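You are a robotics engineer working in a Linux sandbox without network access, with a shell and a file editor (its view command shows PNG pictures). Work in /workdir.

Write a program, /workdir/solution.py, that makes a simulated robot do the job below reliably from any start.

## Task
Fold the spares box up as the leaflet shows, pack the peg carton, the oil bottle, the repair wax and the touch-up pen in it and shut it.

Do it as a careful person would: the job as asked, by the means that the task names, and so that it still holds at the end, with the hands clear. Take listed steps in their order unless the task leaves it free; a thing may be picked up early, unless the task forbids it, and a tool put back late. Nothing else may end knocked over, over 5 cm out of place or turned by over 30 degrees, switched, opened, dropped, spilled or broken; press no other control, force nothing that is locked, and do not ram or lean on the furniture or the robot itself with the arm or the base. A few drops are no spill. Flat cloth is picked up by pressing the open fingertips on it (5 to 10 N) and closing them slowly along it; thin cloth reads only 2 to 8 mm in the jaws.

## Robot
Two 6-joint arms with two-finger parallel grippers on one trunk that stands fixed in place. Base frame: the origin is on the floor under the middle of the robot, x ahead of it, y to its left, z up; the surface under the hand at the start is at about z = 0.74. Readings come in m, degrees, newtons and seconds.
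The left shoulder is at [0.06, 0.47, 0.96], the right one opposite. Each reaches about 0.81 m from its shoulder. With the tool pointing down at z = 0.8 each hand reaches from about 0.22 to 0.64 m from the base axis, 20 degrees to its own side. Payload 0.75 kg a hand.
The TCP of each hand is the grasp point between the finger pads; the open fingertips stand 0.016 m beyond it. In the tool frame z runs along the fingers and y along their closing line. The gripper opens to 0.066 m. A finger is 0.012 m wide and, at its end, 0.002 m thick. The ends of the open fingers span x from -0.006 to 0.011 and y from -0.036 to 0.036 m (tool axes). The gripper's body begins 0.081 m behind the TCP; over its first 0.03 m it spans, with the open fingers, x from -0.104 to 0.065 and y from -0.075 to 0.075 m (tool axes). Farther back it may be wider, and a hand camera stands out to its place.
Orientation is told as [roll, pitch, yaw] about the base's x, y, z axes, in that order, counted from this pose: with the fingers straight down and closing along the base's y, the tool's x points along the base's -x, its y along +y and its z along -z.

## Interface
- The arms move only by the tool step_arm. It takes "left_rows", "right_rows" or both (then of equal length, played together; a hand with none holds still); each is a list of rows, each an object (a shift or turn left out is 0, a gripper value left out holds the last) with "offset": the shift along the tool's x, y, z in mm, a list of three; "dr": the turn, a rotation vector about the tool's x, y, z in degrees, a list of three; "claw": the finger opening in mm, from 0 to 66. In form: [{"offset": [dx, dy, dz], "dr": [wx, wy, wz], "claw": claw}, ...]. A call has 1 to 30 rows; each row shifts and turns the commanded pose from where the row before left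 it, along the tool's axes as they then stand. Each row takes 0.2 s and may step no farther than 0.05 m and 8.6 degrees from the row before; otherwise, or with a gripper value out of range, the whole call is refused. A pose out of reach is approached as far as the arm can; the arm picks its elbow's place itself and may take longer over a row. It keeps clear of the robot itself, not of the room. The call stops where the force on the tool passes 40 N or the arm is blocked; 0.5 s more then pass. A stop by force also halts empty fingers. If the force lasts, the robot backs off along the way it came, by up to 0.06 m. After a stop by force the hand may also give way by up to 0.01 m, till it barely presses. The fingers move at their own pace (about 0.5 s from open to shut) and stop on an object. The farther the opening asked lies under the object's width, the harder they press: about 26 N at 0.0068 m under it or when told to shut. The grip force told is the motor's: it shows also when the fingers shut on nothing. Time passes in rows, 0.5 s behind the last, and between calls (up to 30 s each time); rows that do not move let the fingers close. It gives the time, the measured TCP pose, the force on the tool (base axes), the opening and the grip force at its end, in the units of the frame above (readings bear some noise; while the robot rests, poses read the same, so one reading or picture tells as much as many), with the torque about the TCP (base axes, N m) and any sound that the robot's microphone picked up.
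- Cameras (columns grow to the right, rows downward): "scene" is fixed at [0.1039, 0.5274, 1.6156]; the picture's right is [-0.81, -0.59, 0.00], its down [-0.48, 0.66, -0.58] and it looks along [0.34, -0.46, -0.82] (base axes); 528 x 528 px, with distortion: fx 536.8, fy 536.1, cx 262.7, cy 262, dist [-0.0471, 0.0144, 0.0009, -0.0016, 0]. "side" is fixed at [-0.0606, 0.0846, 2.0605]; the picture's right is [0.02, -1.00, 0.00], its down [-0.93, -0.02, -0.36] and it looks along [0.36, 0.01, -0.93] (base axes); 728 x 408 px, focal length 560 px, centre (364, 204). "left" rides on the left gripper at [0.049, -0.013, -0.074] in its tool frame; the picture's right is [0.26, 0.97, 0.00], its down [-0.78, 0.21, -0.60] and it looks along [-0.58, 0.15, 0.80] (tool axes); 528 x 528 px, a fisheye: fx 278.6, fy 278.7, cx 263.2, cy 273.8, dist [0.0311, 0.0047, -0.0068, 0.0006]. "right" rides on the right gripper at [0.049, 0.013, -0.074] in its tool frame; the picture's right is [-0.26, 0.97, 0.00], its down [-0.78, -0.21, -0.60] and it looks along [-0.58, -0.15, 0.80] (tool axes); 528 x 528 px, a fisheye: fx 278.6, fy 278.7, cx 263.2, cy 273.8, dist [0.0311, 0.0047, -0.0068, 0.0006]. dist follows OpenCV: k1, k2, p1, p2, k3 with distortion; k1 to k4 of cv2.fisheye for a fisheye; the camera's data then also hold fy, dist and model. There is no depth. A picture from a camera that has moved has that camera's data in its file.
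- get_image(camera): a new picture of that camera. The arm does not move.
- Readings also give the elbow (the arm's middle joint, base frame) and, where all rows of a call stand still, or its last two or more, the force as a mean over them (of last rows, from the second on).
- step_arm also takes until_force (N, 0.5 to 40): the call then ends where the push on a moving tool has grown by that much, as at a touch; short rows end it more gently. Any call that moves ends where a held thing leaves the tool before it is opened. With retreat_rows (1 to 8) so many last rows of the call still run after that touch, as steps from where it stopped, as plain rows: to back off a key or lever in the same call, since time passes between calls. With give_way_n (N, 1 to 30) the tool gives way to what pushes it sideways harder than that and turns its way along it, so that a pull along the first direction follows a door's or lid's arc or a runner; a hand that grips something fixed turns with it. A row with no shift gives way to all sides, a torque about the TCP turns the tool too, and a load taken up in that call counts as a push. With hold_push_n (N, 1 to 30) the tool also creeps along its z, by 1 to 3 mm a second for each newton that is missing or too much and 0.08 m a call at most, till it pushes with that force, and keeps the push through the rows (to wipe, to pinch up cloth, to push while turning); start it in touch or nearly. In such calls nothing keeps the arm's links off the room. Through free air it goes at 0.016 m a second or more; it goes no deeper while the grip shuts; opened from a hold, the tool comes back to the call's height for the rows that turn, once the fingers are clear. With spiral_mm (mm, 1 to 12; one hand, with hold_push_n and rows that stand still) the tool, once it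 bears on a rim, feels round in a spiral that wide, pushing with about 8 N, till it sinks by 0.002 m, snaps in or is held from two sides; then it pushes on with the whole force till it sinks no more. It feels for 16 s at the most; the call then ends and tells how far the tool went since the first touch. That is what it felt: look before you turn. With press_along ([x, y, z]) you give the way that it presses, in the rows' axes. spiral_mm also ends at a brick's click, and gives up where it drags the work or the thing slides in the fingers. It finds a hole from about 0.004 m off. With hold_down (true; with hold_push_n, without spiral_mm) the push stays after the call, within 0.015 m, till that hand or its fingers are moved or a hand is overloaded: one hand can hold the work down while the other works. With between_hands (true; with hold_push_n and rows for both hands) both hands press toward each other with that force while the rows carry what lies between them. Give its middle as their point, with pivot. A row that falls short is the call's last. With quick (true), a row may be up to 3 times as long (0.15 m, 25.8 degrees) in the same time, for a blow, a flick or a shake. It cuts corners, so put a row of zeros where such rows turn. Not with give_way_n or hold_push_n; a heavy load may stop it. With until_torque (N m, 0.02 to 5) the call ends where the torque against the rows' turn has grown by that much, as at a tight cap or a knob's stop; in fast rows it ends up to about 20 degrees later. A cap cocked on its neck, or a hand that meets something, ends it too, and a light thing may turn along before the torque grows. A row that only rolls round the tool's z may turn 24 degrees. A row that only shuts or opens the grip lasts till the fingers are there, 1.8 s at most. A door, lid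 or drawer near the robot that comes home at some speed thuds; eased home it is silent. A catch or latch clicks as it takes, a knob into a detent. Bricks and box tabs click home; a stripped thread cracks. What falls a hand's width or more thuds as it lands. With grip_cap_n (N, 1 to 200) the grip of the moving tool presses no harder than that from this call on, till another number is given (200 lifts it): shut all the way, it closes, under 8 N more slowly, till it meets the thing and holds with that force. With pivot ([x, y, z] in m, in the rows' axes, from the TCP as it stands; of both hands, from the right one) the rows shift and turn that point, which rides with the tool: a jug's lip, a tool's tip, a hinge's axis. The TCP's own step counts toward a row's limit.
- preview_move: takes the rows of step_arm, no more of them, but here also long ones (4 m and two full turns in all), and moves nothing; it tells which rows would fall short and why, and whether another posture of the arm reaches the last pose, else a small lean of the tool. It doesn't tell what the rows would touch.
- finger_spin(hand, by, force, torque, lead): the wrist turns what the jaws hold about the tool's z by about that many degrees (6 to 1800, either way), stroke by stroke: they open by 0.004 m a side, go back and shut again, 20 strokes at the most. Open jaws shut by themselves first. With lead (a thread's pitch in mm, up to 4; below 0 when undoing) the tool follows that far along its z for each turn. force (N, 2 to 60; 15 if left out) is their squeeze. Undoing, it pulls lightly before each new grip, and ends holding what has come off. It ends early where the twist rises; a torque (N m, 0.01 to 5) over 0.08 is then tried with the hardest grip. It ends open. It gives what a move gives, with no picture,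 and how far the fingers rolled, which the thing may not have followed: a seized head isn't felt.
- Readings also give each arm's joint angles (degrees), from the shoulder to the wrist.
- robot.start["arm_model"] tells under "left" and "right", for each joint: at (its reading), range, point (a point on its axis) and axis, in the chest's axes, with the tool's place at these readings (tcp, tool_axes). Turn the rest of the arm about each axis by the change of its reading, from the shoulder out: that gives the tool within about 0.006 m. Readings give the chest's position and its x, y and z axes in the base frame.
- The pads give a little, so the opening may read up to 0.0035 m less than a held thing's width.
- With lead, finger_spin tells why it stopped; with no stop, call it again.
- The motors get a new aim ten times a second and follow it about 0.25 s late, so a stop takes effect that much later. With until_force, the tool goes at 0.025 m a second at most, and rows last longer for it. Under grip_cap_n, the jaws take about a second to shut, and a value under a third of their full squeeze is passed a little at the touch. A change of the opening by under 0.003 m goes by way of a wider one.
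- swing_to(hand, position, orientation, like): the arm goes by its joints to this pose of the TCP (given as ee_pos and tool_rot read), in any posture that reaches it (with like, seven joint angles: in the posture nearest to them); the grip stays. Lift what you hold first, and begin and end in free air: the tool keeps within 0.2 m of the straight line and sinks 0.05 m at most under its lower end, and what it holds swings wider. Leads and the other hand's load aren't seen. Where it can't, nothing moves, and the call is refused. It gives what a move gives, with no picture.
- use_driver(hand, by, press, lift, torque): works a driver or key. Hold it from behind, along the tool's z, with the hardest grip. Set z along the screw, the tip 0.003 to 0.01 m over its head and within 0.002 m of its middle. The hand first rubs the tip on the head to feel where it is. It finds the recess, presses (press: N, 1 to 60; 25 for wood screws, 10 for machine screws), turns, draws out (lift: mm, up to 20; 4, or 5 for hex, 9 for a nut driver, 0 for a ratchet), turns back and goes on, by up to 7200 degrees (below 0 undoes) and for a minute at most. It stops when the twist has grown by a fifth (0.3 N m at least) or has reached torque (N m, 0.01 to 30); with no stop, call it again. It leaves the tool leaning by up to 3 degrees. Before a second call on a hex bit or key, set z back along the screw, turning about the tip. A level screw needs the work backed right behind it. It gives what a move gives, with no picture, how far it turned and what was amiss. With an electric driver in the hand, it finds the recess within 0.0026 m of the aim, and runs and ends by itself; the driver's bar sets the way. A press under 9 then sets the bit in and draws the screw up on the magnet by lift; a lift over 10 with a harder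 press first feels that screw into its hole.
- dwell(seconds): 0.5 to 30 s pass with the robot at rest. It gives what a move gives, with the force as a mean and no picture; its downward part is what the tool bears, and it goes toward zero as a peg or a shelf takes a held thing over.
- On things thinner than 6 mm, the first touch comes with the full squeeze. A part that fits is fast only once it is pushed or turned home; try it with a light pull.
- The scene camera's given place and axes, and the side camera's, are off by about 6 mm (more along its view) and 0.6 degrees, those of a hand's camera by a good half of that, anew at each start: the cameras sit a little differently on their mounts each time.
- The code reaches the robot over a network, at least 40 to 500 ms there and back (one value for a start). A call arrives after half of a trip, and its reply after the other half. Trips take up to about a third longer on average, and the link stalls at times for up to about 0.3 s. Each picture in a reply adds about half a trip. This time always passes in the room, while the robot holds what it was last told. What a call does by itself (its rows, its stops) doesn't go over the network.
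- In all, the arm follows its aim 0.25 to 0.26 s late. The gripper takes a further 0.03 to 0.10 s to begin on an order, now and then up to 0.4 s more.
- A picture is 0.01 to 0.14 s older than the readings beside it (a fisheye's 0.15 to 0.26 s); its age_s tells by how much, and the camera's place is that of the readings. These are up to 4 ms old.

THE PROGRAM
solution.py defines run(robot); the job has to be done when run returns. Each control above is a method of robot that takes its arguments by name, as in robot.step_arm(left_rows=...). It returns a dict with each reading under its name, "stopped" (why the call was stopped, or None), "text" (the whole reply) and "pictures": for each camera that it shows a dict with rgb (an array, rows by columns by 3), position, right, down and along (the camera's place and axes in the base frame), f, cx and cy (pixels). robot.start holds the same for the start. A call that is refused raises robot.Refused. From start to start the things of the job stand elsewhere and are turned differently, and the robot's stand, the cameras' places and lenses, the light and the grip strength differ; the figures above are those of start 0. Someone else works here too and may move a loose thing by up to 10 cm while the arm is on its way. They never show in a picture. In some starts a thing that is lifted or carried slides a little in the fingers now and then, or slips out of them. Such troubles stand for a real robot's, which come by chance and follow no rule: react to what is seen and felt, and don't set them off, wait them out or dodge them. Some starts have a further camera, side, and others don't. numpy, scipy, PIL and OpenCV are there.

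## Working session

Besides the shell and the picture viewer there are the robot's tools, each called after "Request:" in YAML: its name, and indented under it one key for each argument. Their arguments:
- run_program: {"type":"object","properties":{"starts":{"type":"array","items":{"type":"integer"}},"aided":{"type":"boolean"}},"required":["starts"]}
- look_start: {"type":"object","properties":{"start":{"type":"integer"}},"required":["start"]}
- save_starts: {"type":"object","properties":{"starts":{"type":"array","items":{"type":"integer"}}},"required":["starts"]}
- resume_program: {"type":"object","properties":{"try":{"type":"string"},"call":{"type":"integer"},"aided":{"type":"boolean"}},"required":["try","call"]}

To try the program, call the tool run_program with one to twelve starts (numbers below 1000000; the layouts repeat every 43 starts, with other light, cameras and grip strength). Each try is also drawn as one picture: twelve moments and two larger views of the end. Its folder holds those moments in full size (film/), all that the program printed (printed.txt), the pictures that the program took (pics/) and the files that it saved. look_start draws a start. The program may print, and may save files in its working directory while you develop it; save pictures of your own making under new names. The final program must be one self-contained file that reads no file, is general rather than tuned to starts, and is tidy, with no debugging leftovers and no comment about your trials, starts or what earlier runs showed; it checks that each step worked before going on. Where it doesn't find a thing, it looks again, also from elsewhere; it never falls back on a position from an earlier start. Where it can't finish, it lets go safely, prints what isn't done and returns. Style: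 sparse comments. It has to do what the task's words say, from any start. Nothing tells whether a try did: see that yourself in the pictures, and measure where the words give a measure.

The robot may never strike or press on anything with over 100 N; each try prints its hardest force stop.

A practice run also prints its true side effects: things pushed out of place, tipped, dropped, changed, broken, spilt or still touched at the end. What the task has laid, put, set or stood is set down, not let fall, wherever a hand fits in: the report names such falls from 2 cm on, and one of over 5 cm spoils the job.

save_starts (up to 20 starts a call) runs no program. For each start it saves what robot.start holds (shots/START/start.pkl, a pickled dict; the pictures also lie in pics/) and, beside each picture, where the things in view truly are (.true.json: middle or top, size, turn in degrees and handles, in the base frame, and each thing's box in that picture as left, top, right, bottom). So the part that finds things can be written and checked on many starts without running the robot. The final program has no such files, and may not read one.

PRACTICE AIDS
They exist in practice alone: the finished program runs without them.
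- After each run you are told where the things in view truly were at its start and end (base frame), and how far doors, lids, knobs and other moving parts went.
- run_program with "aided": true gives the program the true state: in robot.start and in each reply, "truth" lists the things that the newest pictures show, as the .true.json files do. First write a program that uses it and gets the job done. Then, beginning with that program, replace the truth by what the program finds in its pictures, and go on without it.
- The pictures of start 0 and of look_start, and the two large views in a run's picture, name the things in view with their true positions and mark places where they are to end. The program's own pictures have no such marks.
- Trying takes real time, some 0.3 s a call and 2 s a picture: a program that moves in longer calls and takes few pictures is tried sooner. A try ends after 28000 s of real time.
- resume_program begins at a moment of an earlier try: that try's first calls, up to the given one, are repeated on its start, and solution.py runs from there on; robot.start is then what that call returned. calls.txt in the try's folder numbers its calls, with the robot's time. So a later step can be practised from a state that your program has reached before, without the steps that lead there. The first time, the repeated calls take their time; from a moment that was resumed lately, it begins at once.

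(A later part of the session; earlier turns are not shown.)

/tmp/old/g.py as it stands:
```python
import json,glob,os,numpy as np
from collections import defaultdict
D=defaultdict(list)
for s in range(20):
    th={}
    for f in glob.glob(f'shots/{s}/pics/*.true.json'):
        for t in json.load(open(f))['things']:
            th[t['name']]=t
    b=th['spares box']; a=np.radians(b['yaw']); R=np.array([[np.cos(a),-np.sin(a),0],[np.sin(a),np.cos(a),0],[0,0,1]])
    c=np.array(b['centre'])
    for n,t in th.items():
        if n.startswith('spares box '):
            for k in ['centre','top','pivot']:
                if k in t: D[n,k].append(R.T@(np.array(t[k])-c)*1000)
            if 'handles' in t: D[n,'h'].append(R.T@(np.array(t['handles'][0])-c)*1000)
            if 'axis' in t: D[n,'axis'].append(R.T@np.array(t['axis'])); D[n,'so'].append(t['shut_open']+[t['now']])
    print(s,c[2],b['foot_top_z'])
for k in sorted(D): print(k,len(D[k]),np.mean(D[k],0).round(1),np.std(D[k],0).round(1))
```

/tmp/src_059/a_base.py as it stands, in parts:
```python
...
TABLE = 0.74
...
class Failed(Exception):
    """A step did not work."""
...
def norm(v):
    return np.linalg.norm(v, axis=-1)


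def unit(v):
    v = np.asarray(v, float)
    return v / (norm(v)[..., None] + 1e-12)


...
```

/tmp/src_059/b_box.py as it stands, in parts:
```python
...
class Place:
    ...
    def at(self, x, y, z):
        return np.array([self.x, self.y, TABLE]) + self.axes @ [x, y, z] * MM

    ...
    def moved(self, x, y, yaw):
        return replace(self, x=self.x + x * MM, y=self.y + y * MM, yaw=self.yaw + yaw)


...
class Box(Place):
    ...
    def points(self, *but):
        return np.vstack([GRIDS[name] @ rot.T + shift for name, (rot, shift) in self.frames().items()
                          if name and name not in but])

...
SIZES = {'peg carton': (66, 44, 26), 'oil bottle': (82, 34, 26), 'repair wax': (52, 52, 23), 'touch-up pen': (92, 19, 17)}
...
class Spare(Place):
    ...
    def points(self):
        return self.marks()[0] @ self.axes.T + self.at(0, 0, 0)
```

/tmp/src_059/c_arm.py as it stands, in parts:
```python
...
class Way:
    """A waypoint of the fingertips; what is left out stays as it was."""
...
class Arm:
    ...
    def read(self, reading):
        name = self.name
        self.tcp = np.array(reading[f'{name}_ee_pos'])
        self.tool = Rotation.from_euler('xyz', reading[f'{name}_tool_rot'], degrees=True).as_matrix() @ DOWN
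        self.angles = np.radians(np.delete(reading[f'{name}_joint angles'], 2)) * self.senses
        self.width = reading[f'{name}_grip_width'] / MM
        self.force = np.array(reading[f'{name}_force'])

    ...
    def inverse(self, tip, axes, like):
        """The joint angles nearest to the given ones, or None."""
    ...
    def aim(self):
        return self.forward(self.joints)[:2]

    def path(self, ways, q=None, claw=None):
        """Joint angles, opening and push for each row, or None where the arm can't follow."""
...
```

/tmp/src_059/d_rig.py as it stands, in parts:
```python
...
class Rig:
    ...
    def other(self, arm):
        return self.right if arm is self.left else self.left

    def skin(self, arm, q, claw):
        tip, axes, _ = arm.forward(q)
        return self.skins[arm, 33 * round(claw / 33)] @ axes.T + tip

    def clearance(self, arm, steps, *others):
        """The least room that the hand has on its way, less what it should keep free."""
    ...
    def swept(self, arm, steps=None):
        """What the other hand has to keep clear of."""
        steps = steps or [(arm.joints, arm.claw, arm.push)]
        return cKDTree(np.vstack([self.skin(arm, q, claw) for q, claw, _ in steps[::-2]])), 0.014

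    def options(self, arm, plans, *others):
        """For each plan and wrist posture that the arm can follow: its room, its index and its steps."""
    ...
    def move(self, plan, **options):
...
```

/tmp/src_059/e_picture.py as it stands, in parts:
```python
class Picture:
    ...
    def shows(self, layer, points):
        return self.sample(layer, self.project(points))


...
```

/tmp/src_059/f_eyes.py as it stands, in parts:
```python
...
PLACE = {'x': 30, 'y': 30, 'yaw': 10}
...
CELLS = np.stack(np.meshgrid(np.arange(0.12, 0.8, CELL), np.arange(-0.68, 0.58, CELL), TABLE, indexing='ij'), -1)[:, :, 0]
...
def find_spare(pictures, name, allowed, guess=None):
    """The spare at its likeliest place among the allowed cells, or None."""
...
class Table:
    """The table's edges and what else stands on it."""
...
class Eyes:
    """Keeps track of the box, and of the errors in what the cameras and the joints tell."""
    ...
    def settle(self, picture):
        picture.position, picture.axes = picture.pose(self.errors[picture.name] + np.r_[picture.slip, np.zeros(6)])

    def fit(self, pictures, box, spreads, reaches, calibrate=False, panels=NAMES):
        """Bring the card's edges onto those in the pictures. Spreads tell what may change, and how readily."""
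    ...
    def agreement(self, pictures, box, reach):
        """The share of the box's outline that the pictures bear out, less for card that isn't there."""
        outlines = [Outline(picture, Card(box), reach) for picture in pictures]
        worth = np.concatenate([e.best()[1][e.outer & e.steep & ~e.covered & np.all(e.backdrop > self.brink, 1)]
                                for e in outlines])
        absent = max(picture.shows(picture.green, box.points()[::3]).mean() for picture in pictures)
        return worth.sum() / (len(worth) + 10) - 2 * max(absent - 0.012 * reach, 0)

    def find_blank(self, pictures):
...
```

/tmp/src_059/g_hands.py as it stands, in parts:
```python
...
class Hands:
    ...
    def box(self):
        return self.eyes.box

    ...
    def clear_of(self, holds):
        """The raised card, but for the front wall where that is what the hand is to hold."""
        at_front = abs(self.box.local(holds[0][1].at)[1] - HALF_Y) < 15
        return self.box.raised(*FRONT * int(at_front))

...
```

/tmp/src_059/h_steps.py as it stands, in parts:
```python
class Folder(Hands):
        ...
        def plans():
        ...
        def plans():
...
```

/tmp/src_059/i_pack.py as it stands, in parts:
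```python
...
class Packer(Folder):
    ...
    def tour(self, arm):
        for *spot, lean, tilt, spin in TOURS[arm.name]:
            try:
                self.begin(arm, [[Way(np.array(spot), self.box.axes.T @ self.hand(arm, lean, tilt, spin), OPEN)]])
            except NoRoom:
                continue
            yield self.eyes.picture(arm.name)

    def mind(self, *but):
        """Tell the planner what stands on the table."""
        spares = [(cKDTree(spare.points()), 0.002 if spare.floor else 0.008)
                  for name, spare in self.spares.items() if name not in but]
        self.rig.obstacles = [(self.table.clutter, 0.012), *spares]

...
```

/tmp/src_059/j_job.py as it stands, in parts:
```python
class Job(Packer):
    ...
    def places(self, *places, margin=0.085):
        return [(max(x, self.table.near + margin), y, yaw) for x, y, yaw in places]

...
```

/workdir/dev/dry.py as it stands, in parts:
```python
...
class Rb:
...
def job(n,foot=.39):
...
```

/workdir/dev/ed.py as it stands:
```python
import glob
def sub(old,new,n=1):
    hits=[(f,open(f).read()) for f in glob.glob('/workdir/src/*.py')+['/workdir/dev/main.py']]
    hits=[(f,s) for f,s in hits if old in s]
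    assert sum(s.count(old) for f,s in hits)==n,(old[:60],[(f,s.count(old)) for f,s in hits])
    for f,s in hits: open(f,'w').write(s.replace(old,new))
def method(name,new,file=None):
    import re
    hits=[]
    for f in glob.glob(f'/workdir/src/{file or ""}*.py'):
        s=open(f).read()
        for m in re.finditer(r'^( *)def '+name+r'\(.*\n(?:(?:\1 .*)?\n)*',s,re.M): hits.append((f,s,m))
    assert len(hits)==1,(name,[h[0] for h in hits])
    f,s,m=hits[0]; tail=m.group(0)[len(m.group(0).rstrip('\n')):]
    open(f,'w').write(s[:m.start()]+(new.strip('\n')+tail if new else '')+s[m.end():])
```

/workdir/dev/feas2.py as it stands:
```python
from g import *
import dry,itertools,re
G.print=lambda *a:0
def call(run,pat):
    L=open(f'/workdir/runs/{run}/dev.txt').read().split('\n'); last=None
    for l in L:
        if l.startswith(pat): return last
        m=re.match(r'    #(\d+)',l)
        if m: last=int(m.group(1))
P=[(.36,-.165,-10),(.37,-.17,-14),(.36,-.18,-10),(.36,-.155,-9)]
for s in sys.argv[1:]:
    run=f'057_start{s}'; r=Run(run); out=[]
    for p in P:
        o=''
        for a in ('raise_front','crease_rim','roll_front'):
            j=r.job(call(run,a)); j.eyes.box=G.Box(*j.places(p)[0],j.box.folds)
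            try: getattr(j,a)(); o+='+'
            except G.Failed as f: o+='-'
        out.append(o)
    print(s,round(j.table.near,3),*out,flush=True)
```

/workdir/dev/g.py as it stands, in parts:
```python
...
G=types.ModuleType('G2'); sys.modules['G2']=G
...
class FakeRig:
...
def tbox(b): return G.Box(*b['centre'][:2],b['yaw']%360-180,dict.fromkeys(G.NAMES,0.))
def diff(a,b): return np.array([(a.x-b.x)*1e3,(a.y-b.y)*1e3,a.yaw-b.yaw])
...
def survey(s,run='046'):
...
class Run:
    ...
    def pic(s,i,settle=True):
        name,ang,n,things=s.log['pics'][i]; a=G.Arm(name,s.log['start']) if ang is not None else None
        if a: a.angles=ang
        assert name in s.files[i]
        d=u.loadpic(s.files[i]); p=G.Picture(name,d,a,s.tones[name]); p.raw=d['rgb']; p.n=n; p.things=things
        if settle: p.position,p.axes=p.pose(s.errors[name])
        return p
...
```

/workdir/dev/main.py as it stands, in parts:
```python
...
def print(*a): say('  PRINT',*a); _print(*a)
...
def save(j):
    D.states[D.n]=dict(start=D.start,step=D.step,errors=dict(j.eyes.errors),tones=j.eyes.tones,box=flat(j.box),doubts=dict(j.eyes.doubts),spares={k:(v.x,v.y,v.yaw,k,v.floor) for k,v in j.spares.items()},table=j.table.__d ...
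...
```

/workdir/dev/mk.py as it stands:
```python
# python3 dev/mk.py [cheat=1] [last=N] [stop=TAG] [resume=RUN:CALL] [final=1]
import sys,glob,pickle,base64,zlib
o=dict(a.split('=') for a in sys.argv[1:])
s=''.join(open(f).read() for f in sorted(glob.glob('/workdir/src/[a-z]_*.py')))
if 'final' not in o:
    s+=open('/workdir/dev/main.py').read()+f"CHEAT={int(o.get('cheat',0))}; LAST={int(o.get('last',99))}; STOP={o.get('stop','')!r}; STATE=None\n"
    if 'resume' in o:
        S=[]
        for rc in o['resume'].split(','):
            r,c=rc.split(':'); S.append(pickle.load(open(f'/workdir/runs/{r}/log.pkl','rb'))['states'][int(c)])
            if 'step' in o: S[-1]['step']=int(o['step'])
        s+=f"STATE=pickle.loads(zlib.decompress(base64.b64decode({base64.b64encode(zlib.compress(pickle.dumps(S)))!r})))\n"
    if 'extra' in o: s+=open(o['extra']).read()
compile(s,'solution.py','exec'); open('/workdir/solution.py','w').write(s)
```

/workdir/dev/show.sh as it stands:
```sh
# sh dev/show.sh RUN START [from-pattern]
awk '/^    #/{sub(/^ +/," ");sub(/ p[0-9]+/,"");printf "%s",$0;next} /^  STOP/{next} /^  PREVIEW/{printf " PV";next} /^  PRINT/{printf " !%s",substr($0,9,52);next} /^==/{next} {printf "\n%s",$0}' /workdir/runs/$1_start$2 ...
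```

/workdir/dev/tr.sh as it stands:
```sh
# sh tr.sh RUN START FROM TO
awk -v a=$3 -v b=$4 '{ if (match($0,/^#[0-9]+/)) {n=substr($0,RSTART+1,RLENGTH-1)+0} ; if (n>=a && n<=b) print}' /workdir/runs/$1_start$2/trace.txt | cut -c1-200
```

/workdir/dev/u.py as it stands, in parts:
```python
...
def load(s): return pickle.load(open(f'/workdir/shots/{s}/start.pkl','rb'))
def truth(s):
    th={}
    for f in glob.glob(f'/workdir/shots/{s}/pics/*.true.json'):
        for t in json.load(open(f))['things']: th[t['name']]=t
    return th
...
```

```bash
cd /workdir/dev && export OMP_NUM_THREADS=1 OPENBLAS_NUM_THREADS=1 && cat > why.py <<'E'
from g import *
import dry,itertools,re
G.print=lambda *a:0
def why(j,action,*a):
    def work(arm,plans,holds):
        R=j.rig; H=R.other(arm)
        for i,ways in enumerate(plans()):
            qs={q[4]:q for pitch in (9,-9) if (q:=arm.inverse(ways[0].at, ways[0].axes, arm.joints * [1, 1, 1, 0, 0, 1] + [0, 0, 0, 0, pitch, 0])) is not None}
            if not qs: print(i,'start unreach')
            for q in qs.values():
                st=arm.path(ways,q)
                if not st:
                    k=next(k for k in range(1,len(ways)+1) if not arm.path(ways[:k],q)); print(i,'unreach at',k,'of',len(ways),np.degrees(arm.path(ways[:k-1],q)[-1][0]).round()); continue
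                P=np.vstack([R.skin(arm,s[0],s[1]) for s in st]); sw=R.swept(arm,st)
                print(i,np.degrees(np.abs([s[0][[2,4]] for s in st]).min(0)).round(),'clear',round(R.clearance(arm,st)*1e3),[round((t.query(P)[0].min()-m)*1e3) for t,m in R.obstacles],'hold',max([round(r*1e3) for r,_,_ in R.options(H,holds,sw,j.clear_of(holds))],default=None))
        raise G.Failed
    j.work=work
    try: getattr(j,action)(*a)
    except G.Failed: pass
if __name__=='__main__':
    j=Run(sys.argv[1]).job(int(sys.argv[2])); print(j.box.x,j.box.y,j.box.yaw); why(j,sys.argv[3],*map(eval,sys.argv[4:]))
E
python3 why.py 059_start45 330 crease_rim; python3 why.py 059_start45 348 crease_rim; python3 why.py 059_start51 315 crease_rim;  python3 why.py 059_start47 318 raise_front
```

```text
0.38346013273217705 -0.15456315593686967 -15.585486642891635
0 unreach at 7 of 21 [ -50.   46.   86.  -65.   19. -164.]
0 unreach at 10 of 21 [-54.  47.  79. 167. -24. -33.]
1 unreach at 17 of 21 [-62.  64.  43.  22.  67. -53.]
1 unreach at 7 of 21 [ -50.   46.   85.  117.  -19. -165.]
2 unreach at 7 of 21 [ -53.   45.   91. -101.    9. -130.]
2 unreach at 7 of 21 [-53.  45.  91.  79.  -9.  50.]
3 unreach at 7 of 21 [-52.  45.  90. -96.   9.  46.]
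3 unreach at 7 of 21 [ -52.   45.   90.   84.   -9. -134.]
4 unreach at 6 of 21 [ -47.   49.   81.  -66.   31. -163.]
4 unreach at 10 of 21 [-52.  50.  71. 160. -36. -25.]
5 unreach at 16 of 21 [-59.  66.  35.  12.  73. -46.]
5 unreach at 6 of 21 [ -46.   49.   80.  115.  -31. -164.]
6 unreach at 7 of 21 [ -55.   45.   94. -163.    9.  -69.]
6 unreach at 8 of 21 [-56.  45.  92. -14.  -3. 143.]
7 unreach at 7 of 21 [ -55.   45.   93. -160.    8.  107.]
7 unreach at 8 of 21 [-56.  45.  91. -10.  -3. -40.]
0.3711345544496286 -0.13499444766343482 -5.93694958363213
0 unreach at 7 of 21 [ -55.   40.   99. -100.    8. -139.]
0 unreach at 7 of 21 [-55.  40.  99.  80.  -8.  41.]
1 unreach at 7 of 21 [-54.  40.  98. -95.   8.  37.]
1 unreach at 7 of 21 [ -54.   40.   98.   85.   -8. -143.]
2 unreach at 2 of 21 [ -51.   30.  116. -158.   21.  -82.]
2 unreach at 7 of 21 [-58.  40. 102. -13.  -9. 131.]
3 unreach at 2 of 21 [ -50.   30.  116. -156.   21.   97.]
3 unreach at 7 of 21 [-57.  40. 101. -10.  -8. -50.]
4 unreach at 6 of 21 [ -50.   42.   97.  -88.   20. -148.]
4 unreach at 10 of 21 [-55.  43.  86. 166. -26. -40.]
5 [35. 18.] clear -11 [-11, 72, 19, 66, 87] hold 13
5 unreach at 6 of 21 [ -50.   42.   96.   94.  -20. -150.]
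6 unreach at 7 of 21 [-61.  41. 103. -36. -16. 152.]
7 [61. 13.] clear -11 [-11, 108, 37, 45, 102] hold 13
0.37066787059750456 -0.13669672646483327 -7.491470844581765
0 unreach at 7 of 21 [ -54.   41.   98.  -93.    9. -144.]
0 unreach at 7 of 21 [-54.  41.  98.  87.  -9.  36.]
1 unreach at 7 of 21 [-53.  41.  97. -89.   9.  33.]
1 unreach at 7 of 21 [ -53.   41.   97.   91.   -9. -147.]
2 unreach at 5 of 21 [ -55.   42.  105. -165.   21.  -78.]
2 unreach at 7 of 21 [-57.  41. 101.  -2.  -8. 122.]
3 unreach at 6 of 21 [ -56.   41.  103. -167.   14.  106.]
3 unreach at 7 of 21 [-57.  41. 101.   2.  -7. -61.]
4 unreach at 6 of 21 [ -50.   42.   96.  -85.   21. -150.]
4 unreach at 10 of 21 [-54.  43.  84. 165. -27. -37.]
5 unreach at 17 of 21 [-62.  62.  45.  16.  74. -58.]
5 unreach at 6 of 21 [ -49.   42.   95.   97.  -21. -152.]
6 unreach at 7 of 21 [-60.  41. 102. -30. -15. 148.]
7 [61. 12.] clear -7 [116, -7, 110, 60, 177] hold 11
0.3714868548964855 -0.13295859916670694 -5.624415591498345
0 unreach at 6 of 10 [-54.  34.  96. 162. -17. -28.]
1 [82. 10.] clear -6 [-5, -6, 43, 30, 140] hold 13
2 unreach at 5 of 10 [-53.  35. 106.  64.  -2.  75.]
3 unreach at 5 of 10 [-53.  35. 105. -96.   2.  56.]
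4 unreach at 6 of 10 [-51.  36.  91. 155. -27. -23.]
5 [76. 20.] clear -5 [-4, -5, 38, 41, 124] hold 13
6 unreach at 5 of 10 [-55.  35. 108. -18.  -8. 159.]
7 [91.  2.] clear -6 [-7, -6, 49, 8, 153] hold 13
```

```bash
cd /workdir/dev && export OMP_NUM_THREADS=1 OPENBLAS_NUM_THREADS=1 && cat > /tmp/x.py <<'E'
from ed import sub, method
sub("itertools.product((-20, -28, -12, -34), (-90, 90))","itertools.product((-20, -28, -12, -34, -16, -6, -39), (-90, 90))")
sub("first = max(rest - 18, 0)","first = max(rest - (12 if rest < 30 else 18), 0)")
E
python3 - < /tmp/x.py; sed -i 's/^P=.*/P=[(.37,-.135,-6),(.375,-.148,-13),(.36,-.15,-9),(.36,-.155,-14),(.37,-.115,-5),(.385,-.14,-18),(.36,-.17,-14)]/; s/057_start/059_start/' feas2.py; (python3 feas2.py 45 47 & python3 feas2.py 51 55; wait) 2>&1 | tail -12
```

```text
45 0.18 --+ +++ -++ +++ --- +++ ++-
51 0.228 +++ +++ +++ +++ +++ +++ ++-
47 0.228 +++ +++ +++ +++ -++ +++ ++-
55 0.232 +++ +++ +++ +++ +++ -++ ++-
```

```bash
cd /workdir/dev && export OMP_NUM_THREADS=1 OPENBLAS_NUM_THREADS=1 && cat > /tmp/x.py <<'E'
from ed import sub, method
sub("places = self.places((0.37, -0.135, -6), (0.38, -0.15, -14), (0.37, -0.115, -5), (0.37, -0.175, -14))","places = self.places((0.37, -0.135, -6), (0.375, -0.148, -13), (0.36, -0.155, -14), (0.37, -0.115, -5),\n                             (0.385, -0.14, -18))")
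E
python3 - < /tmp/x.py; cat moved.py; cat > /tmp/x.py <<'E'
import glob,pickle,numpy as np,re
for d in sorted(glob.glob('/workdir/runs/05[579]_start*')):
    try: L=pickle.load(open(d+'/log.pkl','rb'))
    except Exception: continue
    last={}; out=[]
    for name,ang,n,th in L['pics']:
        for k,t in th.items():
            c=np.array(t['centre'])
            if k in last and np.linalg.norm(c-last[k])>.012 and n<560: out.append(f"{k[:3]}#{n}:{np.linalg.norm(c-last[k])*1e3:.0f}")
            last[k]=c
    aside=re.findall(r'set_aside (\w+)',open(d+'/dev.txt').read())
    print(d[14:],'side' in L['start']['pictures'],*out,aside)
E
python3 - < /tmp/x.py
```

```text
import pickle,sys,numpy as np
for n in sys.argv[1:]:
    L=pickle.load(open(f'/workdir/runs/{n}/log.pkl','rb')); last={}; out=[]
    for _,_,c,T in L['pics']:
        for k,t in T.items():
            if k in last and np.linalg.norm(np.subtract(t['centre'],last[k]))>.006: out.append(f"#{c}{k[:3]}{int(1e3*np.linalg.norm(np.subtract(t['centre'],last[k])))}")
            last[k]=t['centre']
    print(n,*out)
055_start1 True tou#70:89 ['touch']
055_start10 True peg#71:43 ['peg']
055_start2 True peg#71:176 ['peg']
055_start3 True rep#540:263 peg#557:149 []
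055_start5 True []
055_start6 True []
055_start7 True rep#537:282 peg#555:195 []
055_start9 True []
057_start11 True []
057_start13 True []
057_start14 True []
057_start15 True []
057_start16 True []
057_start18 True []
057_start19 True peg#70:69 ['peg']
059_start17 True []
059_start43 True []
059_start44 True tou#70:89 ['touch']
059_start45 True peg#70:189 ['peg']
059_start47 True rep#71:60 ['repair']
059_start51 True []
059_start53 True peg#71:47 ['peg']
059_start55 True []
```

```bash
cd /workdir/dev && cat bench2.py looks.py; python3 moved.py 055_start9 055_start10 $(cd ../runs; ls -d 059*); ls ../shots/*/pics/*side.png | wc -l
```

```text
# survey / search of spares: true score / best false score
from g import *
ms=G.match_spare; F=[]
def m(*a): F.append(ms(*a)); return F[-1]
G.match_spare=m
for n in sys.argv[1:]:
    r=Run(n); ks=sorted(r.states); j=r.job(ks[0]); X=r.log['pics']; sets=[]
    sets.append(([i for i,x in enumerate(X) if x[2]<=ks[0] and x[0]!='right'],G.norm(G.CELLS-j.box.at(0,280,0))<.32))
    k=[k for k in ks if r.states[k]['step']==6]
    if k and k[-1]!=ks[-1]: sets.append(([i for i,x in enumerate(X) if x[2]>k[-1]][:2+len(r.log['start']['pictures'])-1],j.table.free))
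    out=[]
    for idx,al in sets:
        P=[r.pic(i) for i in idx]; out.append('|'); t0=time.time()
        for name in G.SIZES:
            F.clear(); s=G.find_spare(P,name,al); t=X[idx[-1]][3][name]; c=t['centre'][:2]+r.off[:2]
            ok=lambda s:np.hypot(s.x-c[0],s.y-c[1])<.009 and('wax' in name or abs((s.yaw-t['yaw']+180)%360-180)<10)
            out.append(name[:3]+'%d/%d'%tuple(100*max([w for w,f in F if ok(f)==b and (b or np.hypot(f.x-c[0],f.y-c[1])>.02)]+[0]) for b in(1,0))+('' if s and ok(s) else ' BAD'))
        out.append('%.0fs'%(time.time()-t0))
    print(n,*out,flush=True)
# re-run the tracker on logged looks: python3 looks.py RUNGLOB...
from g import *
for n in sys.argv[1:]:
  r=Run(n); E=G.Eyes(FakeRig(r.log['start'])); out=[]; T=next(iter(r.states.values()))['table']; E.brink=(T['near']+.005,T['right']+.01)
  for L in r.looks:
    E.errors=L['errors']; P=[r.pic(i) for i in range(L['pic']-3,L['pic'])]; E.box=G.Box(*L['before']); E.doubts=L['doubts']; t=time.time()
    E.before=E.before.folded({k:v for k,v in E.box.folds.items() if k not in E.doubts})
    try: b=E.before=E.track(P)
    except G.Failed: out.append(f"{L['n']}:FAIL"); continue
    d=(np.array([b.x,b.y,b.yaw])-L['truth'][:3]-r.off)*(1e3,1e3,1)
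    bad=[f"{k}{b.folds[k]:.0f}/{v:.0f}" for k,v in L['truth'][3].items() if k in L['doubts'] and abs(v-b.folds[k])>(3 if k in('lid','back') else 5)]
    out.append(f"{E.agreement(P,b,2)*100:.0f}"+(f"[#{L['n']} {d} {' '.join(bad)}]" if bad or np.any(abs(d)>(3,3,1.5)) else ''))
  print(n,*out)
055_start9 #562rep94 #581rep323 #599peg353 #617peg6 #617oil352 #634peg13 #634tou165
055_start10 #71peg43 #661rep72 #671rep238 #690peg188 #716peg59 #716rep57 #734peg25 #734rep25 #752peg17 #752rep13 #770peg20 #770rep28 #788peg14 #788rep12 #806peg22 #806rep11
059_start17 #588rep289 #610oil295 #633tou174 #656peg255 #686peg6 #686oil6
059_start43 #631rep363 #654oil317 #678tou308 #700peg271 #730peg10 #730oil9 #730rep12 #730tou11
059_start44 #70tou89 #581rep238 #605oil302 #627tou178 #650peg168
059_start45 #70peg188 #699rep266 #723oil209 #745oil6 #745tou129 #767peg221
059_start47 #71rep60 #603peg21 #642rep163 #664oil199 #686tou244 #708peg126
059_start51 #605rep338 #628oil336 #651tou308 #674peg182 #705peg8 #705oil8 #705rep11 #705tou9
059_start53 #71peg46 #617rep296 #639oil261 #662tou233 #685peg196 #715rep7
059_start55 #638rep289 #661oil363 #683tou190 #705peg154 #705rep6 #705tou7 #735peg12 #735oil11 #735rep12 #735tou12
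20
```

```bash
cd /workdir/dev && export OMP_NUM_THREADS=1 OPENBLAS_NUM_THREADS=1 && cat > resurvey.py <<'E'
# replay the survey on logged pictures; NOSIDE=1 drops the side camera
from g import *
import dry
for n in sys.argv[1:]:
    r=Run(n); k0=min(r.states); X=[i for i,x in enumerate(r.log['pics']) if x[2]<=k0]; st=dict(r.log['start'])
    if os.environ.get('NOSIDE'): st['pictures']={k:0 for k in st['pictures'] if k!='side'}
    j=G.Job(dry.Rb(st)); r.tones={k:[] for k in('left','right','scene','side')}; Q={k:[] for k in r.tones}; A=[]
    for i in X:
        if r.log['pics'][i][0] in st['pictures']: p=r.pic(i,False); p.arm=j.eyes.arms.get(p.name); del p.raw; Q[p.name].append(p); A.append(p)
    j.tour=lambda a:Q[a.name]; G.Eyes.picture=lambda s,k:Q[k].pop(0); t=time.time()
    try: j.survey()
    except (G.Failed,IndexError) as f: print(n,'FAILED',f); continue
    S=r.states[k0]; E=j.eyes
    print(n,G.Box and diff(j.box,G.Box(*S['box'])),*[np.degrees(E.errors[k][6:]-S['errors'][k][6:]).__abs__().max().round(2) for k in('left','right')],round((j.table.near-S['table']['near'])*1e3),round((j.table.right-S['table']['right'])*1e3),'taken',int((~j.table.free).sum()-(~S['table']['free']).sum()),[round(1e3*np.hypot(v.x-S['spares'][k][0],v.y-S['spares'][k][1])) for k,v in j.spares.items()],'agree %.2f'%E.agreement(A,j.box,2),'absent %.3f'%max(p.shows(p.green,j.box.points()[::3]).mean() for p in A),'%.0fs'%(time.time()-t),flush=True)
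E
R=$(cd ../runs; ls -d 059* 057_start1[1345689]); set -- $R; (NOSIDE=1 python3 resurvey.py $1 $2 $3 $4 $5 $6 $7 $8 & shift 8; NOSIDE=1 python3 resurvey.py "$@"; wait)
```

```text
057_start11 [-0.2 -0.  -0. ] 0.02 0.04 0 0 taken 155 [3, 0, 1, 0] agree 0.80 absent 0.006 20s
059_start43 [-0.3  0.2  0. ] 0.05 0.03 0 0 taken 201 [1, 0, 0, 0] agree 0.79 absent 0.004 28s
057_start13 [-0.1  0.  -0. ] 0.01 0.02 0 0 taken 185 [1, 0, 1, 0] agree 0.82 absent 0.005 23s
059_start44 [-0.2 -0.1 -0. ] 0.02 0.04 0 0 taken 298 [1, 1, 1, 1] agree 0.82 absent 0.005 23s
057_start14 [-0.2 -0.  -0. ] 0.02 0.03 0 0 taken 400 [1, 1, 0, 0] agree 0.82 absent 0.004 25s
059_start45 [-0.3  0.1  0. ] 0.05 0.03 0 0 taken 249 [1, 0, 2, 1] agree 0.82 absent 0.005 26s
057_start15 [ 0.1 -0.1 -0. ] 0.03 0.01 0 0 taken 113 [0, 1, 0, 1] agree 0.80 absent 0.005 24s
059_start47 [-0.3 -0.  -0. ] 0.02 0.05 0 0 taken 254 [1, 1, 1, 0] agree 0.82 absent 0.005 25s
057_start16 [-0.  0.  0.] 0.01 0.0 0 0 taken 85 [1, 0, 0, 0] agree 0.82 absent 0.004 20s
059_start51 [-0.1  0.1  0. ] 0.03 0.01 0 0 taken 160 [0, 1, 1, 1] agree 0.82 absent 0.006 22s
057_start18 [-0.1 -0.   0. ] 0.01 0.01 0 0 taken 479 [0, 1, 1, 0] agree 0.82 absent 0.003 26s
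059_start53 [-0.1  0.1 -0. ] 0.01 0.01 0 0 taken 73 [0, 0, 0, 1] agree 0.81 absent 0.005 26s
057_start19 [ 0.2 -0.2 -0. ] 0.05 0.02 0 0 taken 1124 [0, 0, 1, 1] agree 0.77 absent 0.005 26s
059_start55 [ 0. -0.  0.] 0.01 0.01 0 0 taken 167 [0, 1, 0, 1] agree 0.79 absent 0.005 36s
059_start17 [-0.2 -0.2 -0. ] 0.02 0.04 0 0 taken 248 [0, 0, 0, 1] agree 0.81 absent 0.004 25s
```

```bash
cd /workdir/dev && export OMP_NUM_THREADS=1 OPENBLAS_NUM_THREADS=1 && (cat resurvey.py; cat <<'E'
    IM=globals().get('IM',[]); im=np.dstack([S['table']['free']*255,j.table.free*255,j.table.free*255]).astype(np.uint8)
    for p in G.Box(.398,-.14,0,j.box.folds).points()[::3]: im[int((p[0]-.12)/.004),int((p[1]+.68)/.004)]=(0,0,255)
    IM.append(im[::-1,::-1])
Image.fromarray(np.vstack([np.hstack(IM[:2]),np.hstack(IM[2:])])).resize((945,510),0).save('/workdir/v/a.png')
E
) > /tmp/z.py; NOSIDE=1 python3 - 057_start19 057_start18 057_start14 059_start44 < /tmp/z.py >/dev/null
```

```text
(no output)
```

View /workdir/v/a.png

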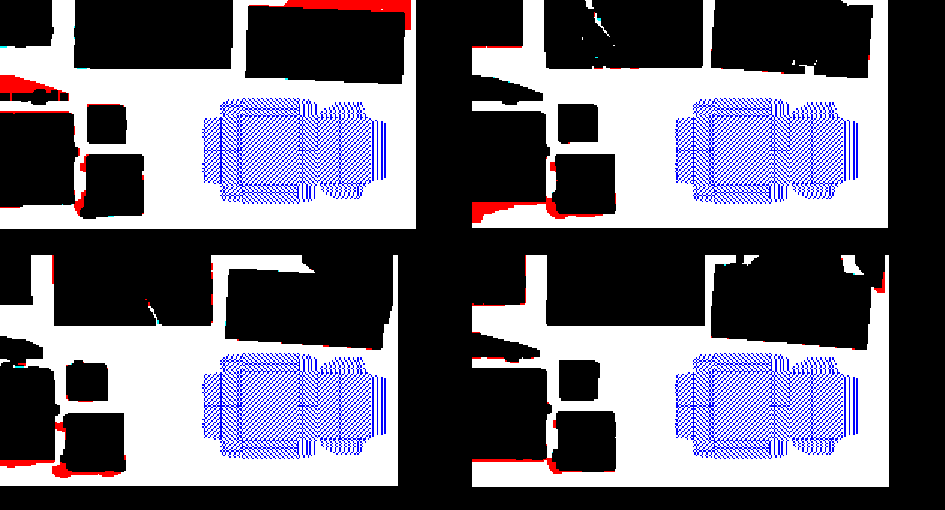

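```bash
cd /workdir/dev && export OMP_NUM_THREADS=1 OPENBLAS_NUM_THREADS=1 && cat > glances.py <<'E'
from g import *
rng=np.random.default_rng(0)
for n in sys.argv[1:]:
    r=Run(n); E=G.Eyes(FakeRig(r.log['start'])); E.errors=r.errors; S0=r.states[min(r.states)]; T=S0['table']; E.brink=(T['near']+.005,T['right']+.01); A=[]; B=[]
    for a,b in zip(r.looks,r.looks[1:]):
        if b['pic']-a['pic']<4: continue
        p=r.pic(b['pic']-4)
        if not p.arm: continue
        for out,mv in ((A,(0,0,0)),(B,(*G.unit(rng.normal(size=2))*40,0))):
            p.slip=np.zeros(6); E.settle(p)
            box=E.fit([p],G.Box(*a['after']).moved(*mv),{'x':4,'y':4,'yaw':1.5},(8,4,2))
            out.append((E.agreement([p],box,3),p.shows(p.green,box.points()[::3]).mean()))
    A,B=np.array(A)*100,np.array(B)*100
    print(n,len(A),'agree',np.sort(A[:,0])[:3].round(),'absent',np.sort(A[:,1])[-2:],'| moved',np.sort(B[:,0])[-4:].round(),np.sort(B[:,1])[:3],flush=True)
E
(python3 glances.py 059_start{17,43,44,45} 057_start{11,13,14} & python3 glances.py 059_start{47,51,53,55} 057_start{15,16,18,19}; wait)
```

```text
059_start17 24 agree [62. 64. 66.] absent [0.3 0.4] | moved [ 4. 10. 12. 25.] [3.9 4.2 5.5]
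059_start47 25 agree [63. 64. 65.] absent [0.4 1.4] | moved [ 5.  8. 10. 12.] [3.4 3.9 4.3]
059_start43 25 agree [57. 65. 67.] absent [0.3 0.8] | moved [10. 13. 13. 26.] [0.5 2.4 2.4]
059_start51 24 agree [67. 67. 68.] absent [0.3 0.4] | moved [ 4.  6.  8. 22.] [1.3 1.4 2.6]
059_start44 24 agree [68. 71. 71.] absent [0.2 0.3] | moved [ 2. 16. 18. 25.] [2.  3.7 4.1]
059_start53 24 agree [63. 64. 67.] absent [0.2 0.3] | moved [ 2. 16. 20. 22.] [1.9 3.3 3.8]
059_start45 25 agree [64. 64. 67.] absent [0.3 0.3] | moved [ 6.  8.  8. 22.] [1.4 3.6 3.9]
059_start55 27 agree [62. 63. 64.] absent [0.2 0.3] | moved [10. 11. 22. 40.] [1.4 1.7 1.9]
057_start15 24 agree [53. 58. 59.] absent [0.2 0.3] | moved [21. 25. 25. 43.] [0.  1.9 2.9]
057_start11 28 agree [65. 66. 67.] absent [0.2 0.6] | moved [29. 35. 41. 46.] [0. 0. 0.]
057_start13 24 agree [67. 70. 71.] absent [0.2 0.4] | moved [ 5.  5. 18. 20.] [0. 3. 4.]
057_start16 27 agree [ 0. 64. 65.] absent [0.2 0.4] | moved [ 9. 11. 25. 25.] [0.  0.  0.7]
057_start14 24 agree [63. 66. 67.] absent [0.2 0.3] | moved [15. 18. 27. 27.] [1.8 2.3 2.9]
057_start18 26 agree [61. 62. 62.] absent [0.2 0.2] | moved [27. 27. 30. 43.] [0.  0.2 1.7]
057_start19 28 agree [61. 61. 65.] absent [0.4 0.4] | moved [ 9. 12. 21. 33.] [2.9 3.  3.2]
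```

```bash
cd /workdir/dev && export OMP_NUM_THREADS=1 OPENBLAS_NUM_THREADS=1 && cat > /tmp/x.py <<'E'
from ed import sub, method
method('calibrate','''
    def calibrate(self, pictures):
        """Find the flat blank and learn the errors of the cameras and joints from it. Tells whether the pictures agree."""
        if not (self.find_blank([picture for picture in pictures if not picture.arm]) or self.find_blank(pictures[:2])):
            return False
        for picture in pictures:
            if picture in self.pictures:
                continue
            self.settle(picture)
            if picture.arm and sum(other.arm is picture.arm for other in self.pictures) < 2:
                self.fit([picture], self.box, {}, (30, 25, 20, 14, 9, 6, 4), True)
            self.pictures.append(picture)
            self.box = self.fit(self.pictures, self.box, PLACE, (10, 6, 3, 2), True)
        return self.agreement(pictures, self.box, 2) > 0.55
''')
method('survey','''
    def survey(self):
        """Find the blank and the spares, and map the table."""
        for _ in range(3):
            self.eyes, pictures = Eyes(self.rig), []
            for arm in (self.right, self.left):
                pictures += [*self.tour(arm), *map(self.eyes.picture, self.eyes.fixed)]
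            if self.eyes.calibrate(pictures):
                break
        else:
            raise Failed('the blank is nowhere to be seen')
        for arm in self.rig.arms:
            arm.error = self.eyes.errors[arm.name][6:]
            arm.joints = arm.joints + arm.error
        at_hand = norm(CELLS - self.box.at(0, 280, 0)) < 0.32
        views = [picture for picture in pictures if picture.arm is not self.right]
        self.spares = {name: spare for name in SIZES if (spare := find_spare(views, name, at_hand))}
        self.table = Table(pictures, [self.box, *self.spares.values()])
        self.eyes.brink = self.table.near + 0.005, self.table.right + 0.01
        self.mind()
''')
sub("""        self.box = self.fit([picture], self.box, {'x': 4, 'y': 4, 'yaw': 1.5}, (8, 4, 2))
""","""        self.box = self.fit([picture], self.box, {'x': 4, 'y': 4, 'yaw': 1.5}, (8, 4, 2))
        if self.agreement([picture], self.box, 3) < 0.3:
            raise Failed('the box is not where it was')
""")
sub("""        self.move({L: ways[2:-5]})
        self.settle(L)
""","""        try:
            self.move({L: ways[2:-5]})
        except Failed:
            if L.width > SIZES[name][1] - 6:
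                self.move({L: [Way(np.r_[L.aim()[0][:2], ways[2].at[2]]), ways[2], replace(ways[0], claw=0)]})
            raise
        self.settle(L)
""")
sub('''"""Pick a spare up and set it down at one of the goals."""''','''"""Pick a spare up and set it down at one of the goals, or back where it was if the carrying is stopped."""''')
sub("    st=STATE['start'] if STATE else robot.start\n","    st=STATE['start'] if STATE else robot.start\n    if NOSIDE: st={**st,'pictures':{k:v for k,v in st['pictures'].items() if k!='side'}}\n")
E
python3 - < /tmp/x.py; sed -i "s/f\"CHEAT=/f\"NOSIDE={int(o.get('noside',0))}; CHEAT=/" mk.py; python3 resurvey.py 059_start55; cd ..; sh dev/tr.sh 057 16 652 660 | cut -c1-100; sh dev/tr.sh 057 16 721 726 | cut -c1-100; grep "held thing" runs/057_start16/printed.txt; cd dev; cat > /tmp/x.py <<'E'
from g import *
for n in range(20):
    t=u.truth(n); b=tbox(t['spares box']); print(n,[int(1e3*np.linalg.norm(np.array(t[k]['centre'])[:2]-b.at(0,280,0)[:2])) for k in G.SIZES],end='; ')
E
python3 - < /tmp/x.py
```

```text
059_start55 [0. 0. 0.] 0.0 0.0 0 0 taken 0 [0, 0, 0, 0] agree 0.80 absent 0.005 26s
#654 t1570 L-59,270,51 aim-61,274,52 w65.5 F0,-1,-1|R-5,-240,170 aim-6,-239,170 w65.5 F0,1,0|B391,-8
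#655 t1572 L-60,272,51 aim-61,274,52 w65.5 F2,-3,-2|R-5,-240,170 aim-6,-239,170 w65.5 F2,0,0|B391,-8
#657 t1576 L-62,274,7 aim-61,275,7 w42.9 F0,-1,0|R-5,-240,170 aim-6,-239,170 w65.5 F0,0,0|B391,-82,1
#658 t1580 L-31,161,64 aim-31,161,64 w0.0 F3,-4,-2|R-5,-240,170 aim-5,-241,170 w65.5 F1,0,0|B391,-82
#659 t1583 L-29,159,96 aim-31,161,84 w0.0 F1,-1,1|R-5,-240,170 aim-5,-241,170 w65.5 F0,1,1|B391,-82,
#721 t1722 L9,21,53 aim8,20,55 w65.9 F3,-5,0|R-6,-240,172 aim-6,-239,170 w65.5 F1,0,1|B391,-82,17,0 
#723 t1727 L6,19,10 aim7,18,10 w42.9 F-1,3,0|R-6,-240,172 aim-6,-239,170 w65.5 F1,0,-1|B391,-82,17,0
#724 t1730 L9,22,74 aim8,22,74 w0.0 F-3,3,0|R-6,-240,172 aim-5,-240,172 w65.5 F0,0,1|B391,-82,17,0 
#726 t1732 L9,21,76 aim8,22,74 w0.0 F-2,4,0|R-7,-148,123 aim-7,-149,125 w65.5 F-1,0,-1|B391,-82,17,0
pack: stopped in row 16 (left hand): the held thing left the tool; the commanded pose is now the measured one
pack: stopped in row 9 (left hand): the held thing left the tool; the commanded pose is now the measured one
0 [168, 83, 260, 47]; 1 [125, 219, 23, 229]; 2 [147, 57, 250, 76]; 3 [153, 209, 48, 322]; 4 [166, 29, 229, 115]; 5 [21, 171, 133, 164]; 6 [45, 114, 155, 71]; 7 [205, 113, 25, 291]; 8 [266, 89, 205, 36]; 9 [265, 244, 150, 223]; 10 [88, 81, 221, 96]; 11 [302, 200, 78, 310]; 12 [170, 289, 41, 316]; 13 [99, 48, 174, 86]; 14 [56, 88, 24, 208]; 15 [72, 58, 174, 85]; 16 [186, 52, 84, 124]; 17 [165, 227, 55, 286]; 18 [20, 100, 111, 129]; 19 [240, 82, 80, 82]; 
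```

```bash
cd /workdir/dev && export OMP_NUM_THREADS=1 OPENBLAS_NUM_THREADS=1 && cat > /tmp/x.py <<'E'
from g import *
from ed import sub
for n in range(20):
    t=u.truth(n); b=tbox(t['spares box']); print(n,max([int(1e3*np.linalg.norm(np.array(t[k]['centre'])[:2]-[.41,b.y+.26])) for k in G.SIZES]),end='; ')
sub("at_hand = norm(CELLS - self.box.at(0, 280, 0)) < 0.32","at_hand = norm(CELLS - [0.41, self.box.y + 0.26, TABLE]) < 0.34")
E
python3 - < /tmp/x.py; echo; sed -i 's/G.norm(G.CELLS-j.box.at(0,280,0))<.32/G.norm(G.CELLS-[.41,j.box.y+.26,.74])<.34/' bench2.py;  (python3 bench2.py 059_start{17,43,44,45} 057_start{11,13,14} & python3 bench2.py 059_start{47,51,53,55} 057_start{15,16,18,19}; wait); cd ..; for s in 17 43 44 45 47 51 53 55; do sh dev/show.sh 059 $s "^shut" | head -2 | cut -c1-130; done
```

```text
0 169; 1 124; 2 167; 3 187; 4 203; 5 165; 6 169; 7 147; 8 164; 9 210; 10 183; 11 220; 12 190; 13 140; 14 154; 15 148; 16 157; 17 146; 18 142; 19 195; 
059_start17 | peg166/0 oil124/0 rep205/0 tou218/0 16s | peg61/0 oil49/0 rep67/0 tou66/0 5s
059_start47 | peg279/0 oil95/0 rep255/0 tou174/0 16s | peg88/0 oil30/0 rep93/0 tou100/0 7s
059_start51 | peg255/0 oil89/0 rep171/0 tou96/0 14s | peg64/0 oil34/0 rep83/0 tou62/0 5s
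059_start43 | peg219/0 oil135/0 rep168/0 tou163/0 18s | peg91/0 oil50/0 rep90/0 tou105/0 6s
059_start53 | peg321/0 oil90/0 rep194/0 tou163/0 15s | peg92/0 oil26/0 rep64/0 tou35/0 9s
059_start44 | peg270/0 oil128/0 rep236/0 tou232/0 19s | peg96/0 oil42/0 rep58/0 tou33/0 4s
059_start55 | peg253/0 oil54/0 rep169/0 tou80/0 14s | peg67/0 oil29/0 rep76/0 tou24/3 7s
059_start45 | peg312/0 oil93/0 rep246/0 tou165/0 15s | peg96/0 oil28/0 rep91/0 tou60/0 6s
057_start11 | peg152/0 oil75/0 rep214/0 tou90/0 10s | peg97/0 oil28/0 rep94/0 tou21/0 5s
057_start15 | peg211/0 oil102/0 rep207/0 tou167/0 13s | peg62/0 oil24/0 rep70/0 tou57/0 7s
057_start16 | peg89/0 oil82/0 rep181/0 tou93/0 12s | peg36/0 oil43/0 rep92/0 tou59/0 4s
057_start13 | peg167/0 oil113/0 rep185/0 tou173/0 14s | peg61/0 oil40/0 rep57/0 tou81/0 4s
057_start18 | peg237/0 oil130/0 rep207/0 tou204/0 16s | peg97/0 oil55/0 rep94/0 tou57/0 5s
057_start14 | peg252/0 oil91/0 rep251/0 tou238/0 17s | peg94/0 oil28/0 rep92/0 tou75/0 8s
057_start19 | peg232/0 oil118/0 rep250/0 tou207/0 17s | peg63/0 oil31/0 rep95/0 tou52/0 5s
shut #688 t1375 B395,-83,17 d0.5,-0.5,-0.2 a0.75 back89/88 lid89/95 flap50/85 fbe97/91 nbe100/90 nw76/93
      peg8,17/7,18,16,-1 oil-50,3/-50,3,16,3 rep8,-45/7,-47,14,-60 tou53,-2/52,1,11,1 !The box is folded, packed and shut.
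shut #732 t1328 B370,-12,19 d-1.2,0.9,0.1 a0.75 back89/88 lid89/92 flap138/88 fbe98/91 nbe98/92 nw94/97
      peg11,19/10,21,16,1 oil-50,-1/-49,2,16,0 rep4,-45/4,-46,14,-59 tou55,-10/55,-4,11,0 !The box is folded, packed and shut.
shut #682 t1266 B389,-83,16 d0.1,-0.3,-0.2 a0.78 back89/88 lid89/93 flap70/87 fbe98/92 nbe101/92 nw87/94?
      peg10,23/9,24,16,0 oil-48,5/-49,7,16,0 rep7,-47/6,-47,14,44 tou58,-2/53,-1,11,1 !The box is folded, packed and shut.
shut #799 t1511 B393,-86,17 d-0.3,-1.2,0.7 a0.81 back87/88 lid91/93 flap70/86 fbe100/91 fw89/93? nbe98/91
      peg11,14/11,15,16,0 oil-47,8/-48,8,16,1 rep8,-48/7,-49,14,-59 tou59,-1/57,0,11,-2 !The box is folded, packed and shut.
shut #740 t1386 B364,-6,17 d2.1,0.6,0.8 a0.74 back89/88 lid89/94 flap48/85 fbe100/91 fw89/93? nbe102/91 nw78/93?
      peg11,16/10,18,16,2 oil-47,-4/-48,0,16,3 rep6,-48/6,-49,14,22 tou58,-2/57,0,11,1 !The box is folded, packed and shut.
shut #707 t1453 B399,-89,14 d-0.3,0.6,-0.9 a0.78 back88/88 lid91/94 flap68/86 fbe100/91 fw90/95? nbe100/90 nw77/93
      peg10,17/9,19,16,0 oil-50,1/-51,4,16,1 rep6,-43/4,-43,14,-23 tou57,-6/53,-3,11,1 !The box is folded, packed and shut.
shut #717 t1466 B394,-85,15 d-0.3,-1.3,-0.1 a0.78 back89/88 lid89/94 flap70/85 fbe101/91 nbe102/91 nw93/95
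      peg13,15/13,18,16,1 oil-46,2/-47,4,16,1 rep7,-44/6,-47,14,-40 tou59,-2/54,1,11,1 !The box is folded, packed and shut.
shut #737 t1402 B401,-73,16 d-0.3,-0.5,0.5 a0.76 back88/88 lid91/92 flap68/88 fw92/94? nbe99/95 nw81/94?
      peg10,25/8,26,16,1 oil-48,-2/-49,-2,16,1 rep4,-46/3,-47,14,-55 tou51,-5/51,-3,11,4 !The box is folded, packed and shut.
```

```bash
cd /workdir/dev && cat > /tmp/x.py <<'E'
from ed import sub
sub("TABLE]) < 0.34","TABLE]) < 0.3")
sub("from scipy.optimize import least_squares\n","")
E
python3 - < /tmp/x.py; cd ..; python3 dev/mk.py final=1; cat > dev/lint.py <<'E'
import ast,re,collections
s=open('/workdir/solution.py').read(); t=ast.parse(s); W=collections.Counter(re.findall(r'[A-Za-z_]\w*',s))
names=set()
for n in ast.walk(t):
    if isinstance(n,(ast.FunctionDef,ast.ClassDef)): names.add(n.name)
    if isinstance(n,ast.Name) and isinstance(n.ctx,ast.Store): names.add(n.id)
    if isinstance(n,ast.arg): names.add(n.arg)
    if isinstance(n,ast.alias): names.add(n.asname or n.name)
print('once',[n for n in names if W[n]<2])
st={n.attr for n in ast.walk(t) if isinstance(n,ast.Attribute) and isinstance(n.ctx,ast.Store)}; ld={n.attr for n in ast.walk(t) if isinstance(n,ast.Attribute) and isinstance(n.ctx,ast.Load)}
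print('attrs never read',st-ld)
for f in ast.walk(t):
    if isinstance(f,ast.FunctionDef):
        L={n.id for n in ast.walk(f) if isinstance(n,ast.Name) and isinstance(n.ctx,ast.Load)}; S={n.id for n in ast.walk(f) if isinstance(n,ast.Name) and isinstance(n.ctx,ast.Store)}|{a.arg for a in f.args.args}
        if S-L-{'_'}: print(f.name,S-L-{'_'})
Ls=s.split('\n'); print(len(Ls),'lines; >120:',sum(len(l)>120 for l in Ls),'max',max(map(len,Ls))); print('3 blanks',[s[:m.start()].count('\n') for m in re.finditer(r'\n\n\n\n',s)])
print('no gap',[i+1 for i,(a,b) in enumerate(zip(Ls,Ls[1:])) if a.startswith(' ') and re.match(r'[A-Za-z#@]',b)])
E
python3 dev/lint.py; awk 'length>120{print FILENAME":"FNR": "$0}' src/*.py | sed 's/src\///'
```

```text
once ['run', 'LID']
attrs never read {'last'}
route {'axes'}
correct {'self'}
touch {'self'}
grasp {'self'}
1770 lines; >120: 26 max 132
3 blanks [545]
no gap [212, 365]
b_box.py:123: SIZES = {'peg carton': (66, 44, 26), 'oil bottle': (82, 34, 26), 'repair wax': (52, 52, 23), 'touch-up pen': (92, 19, 17)}
b_box.py:126:     'peg carton': {('blue', 'paper'): block((-31, 31), (-20, 20), (3, 24)), ('paper',): block((-31, 31), (-20, 9), (26, 26))},
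b_box.py:141:         return (np.vstack(parts) + self.floor * UP) * MM, np.repeat(np.arange(len(parts)), [len(part) for part in parts])
d_rig.py:115:                                           orientation=Rotation.from_matrix(axes @ DOWN).as_euler('xyz', degrees=True).tolist(),
e_picture.py:22:         self.green = (np.abs(warm + 0.1) < 0.13) & (np.abs(yellow - 0.32) < 0.18) & (yellow - warm > 0.23) & (self.light > 22)
f_eyes.py:25:             scores += cover(picture, [cv2.GaussianBlur(np.float32(layer), (0, 0), blur) for layer in own], places, parts)
f_eyes.py:49:     angles = np.arange(max(box.folds[name] - 3.5 * doubt, -15 if 'ear' in name else 0), box.folds[name] + 2 * doubt, step)
f_eyes.py:54: CELLS = np.stack(np.meshgrid(np.arange(0.12, 0.8, CELL), np.arange(-0.68, 0.58, CELL), TABLE, indexing='ij'), -1)[:, :, 0]
f_eyes.py:75:     return sum(max(cover(p, own, points, parts) - 0.5 + 8 * min(p.shows(key_colour(p, spare.name), points).mean() - 0.06, 0), 0)
f_eyes.py:144:                                  *[np.r_[MOUNT_SPREAD * (1 if name in self.arms else 2.5), JOINT_SPREAD] for name in cameras]])
f_eyes.py:197:         """Find the flat blank and learn the errors of the cameras and joints from it. Tells whether the pictures agree."""
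g_hands.py:98:                 for z, y, x, tilt, lean in itertools.product((125, 170, 215), distances, (-10, -50), (0, -15), (20, 32))]
h_steps.py:65:                     return self.swing(self.hand(arm, lean, -s * scoop), OPEN, np.array([s * HALF_X, 0, -1]), out, *stage)
h_steps.py:95:                     return self.swing(self.hand(R, lean, s * scoop), OPEN, np.array([s * HALF_X, -8, 0]), (s, 0, 0), *stage)
h_steps.py:161:                 yield [Way(loose + 0.04 * UP, self.hand(R, lean, tilt), 44), Way(loose, pace=12), replace(at(0, 0), rows=5),
h_steps.py:184:                 (y + 14, z + 25, 0, 30, 0, 0), (y + 12, max(z - 16, 4), 0, 30, 0, 0), (y - 6, max(z - 12, 6), 0, 30, -2, 0),
h_steps.py:218:                            *[Way(claw=6, push=self.box.axes @ [0, y, z], rows=3) for y, z in ((0, -11), (rock, -15), (0, -15))]]})
h_steps.py:246:             plans.append([above, down, replace(at(0), rows=5), *[at(angle, 3 + angle / 25) for angle in range(6, 97, 6)],
h_steps.py:315:                 stages = [*np.linspace(rest, (90, max(rest[1], 36)), 7)[1:], *np.linspace((90, max(rest[1], 42)), (90, 60), 4)]
h_steps.py:317:                 yield [Way(first.at - 0.035 * self.box.axes[:, 1], first.axes, 0), first, *[at(*stage, 2.5) for stage in stages],
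i_pack.py:63:         self.begin(self.left, [[Way(self.box.at(0, 0, 25) - axes @ [0.025, -0.013, 0.12], axes, OPEN)] for axes in poses])
i_pack.py:74:         return Way(spare.at(0, 0, spare.floor + middle + lift) + axes[:, 2] / axes[2, 2] * (low - middle) * MM, axes, claw, pace=12)
i_pack.py:94:                     return self.grasp(goal.moved(*self.box.axes[:2, 1] * short * bool(goal.floor), 0), lean, 0, flip, claw, height)
i_pack.py:97:                     ways = [*take, Way(claw=width, rows=5), up, *carry, there(30, None, 8), replace(there(4, None, 8), pace=7),
i_pack.py:98:                             replace(there(2), pace=4), replace(there(0), push=-4 * UP, rows=2), Way(claw=width + 6, rows=4),
j_job.py:29:         others = np.vstack([self.table.clutter.data, *[spare.points() for spare in self.spares.values() if not spare.floor]])
```

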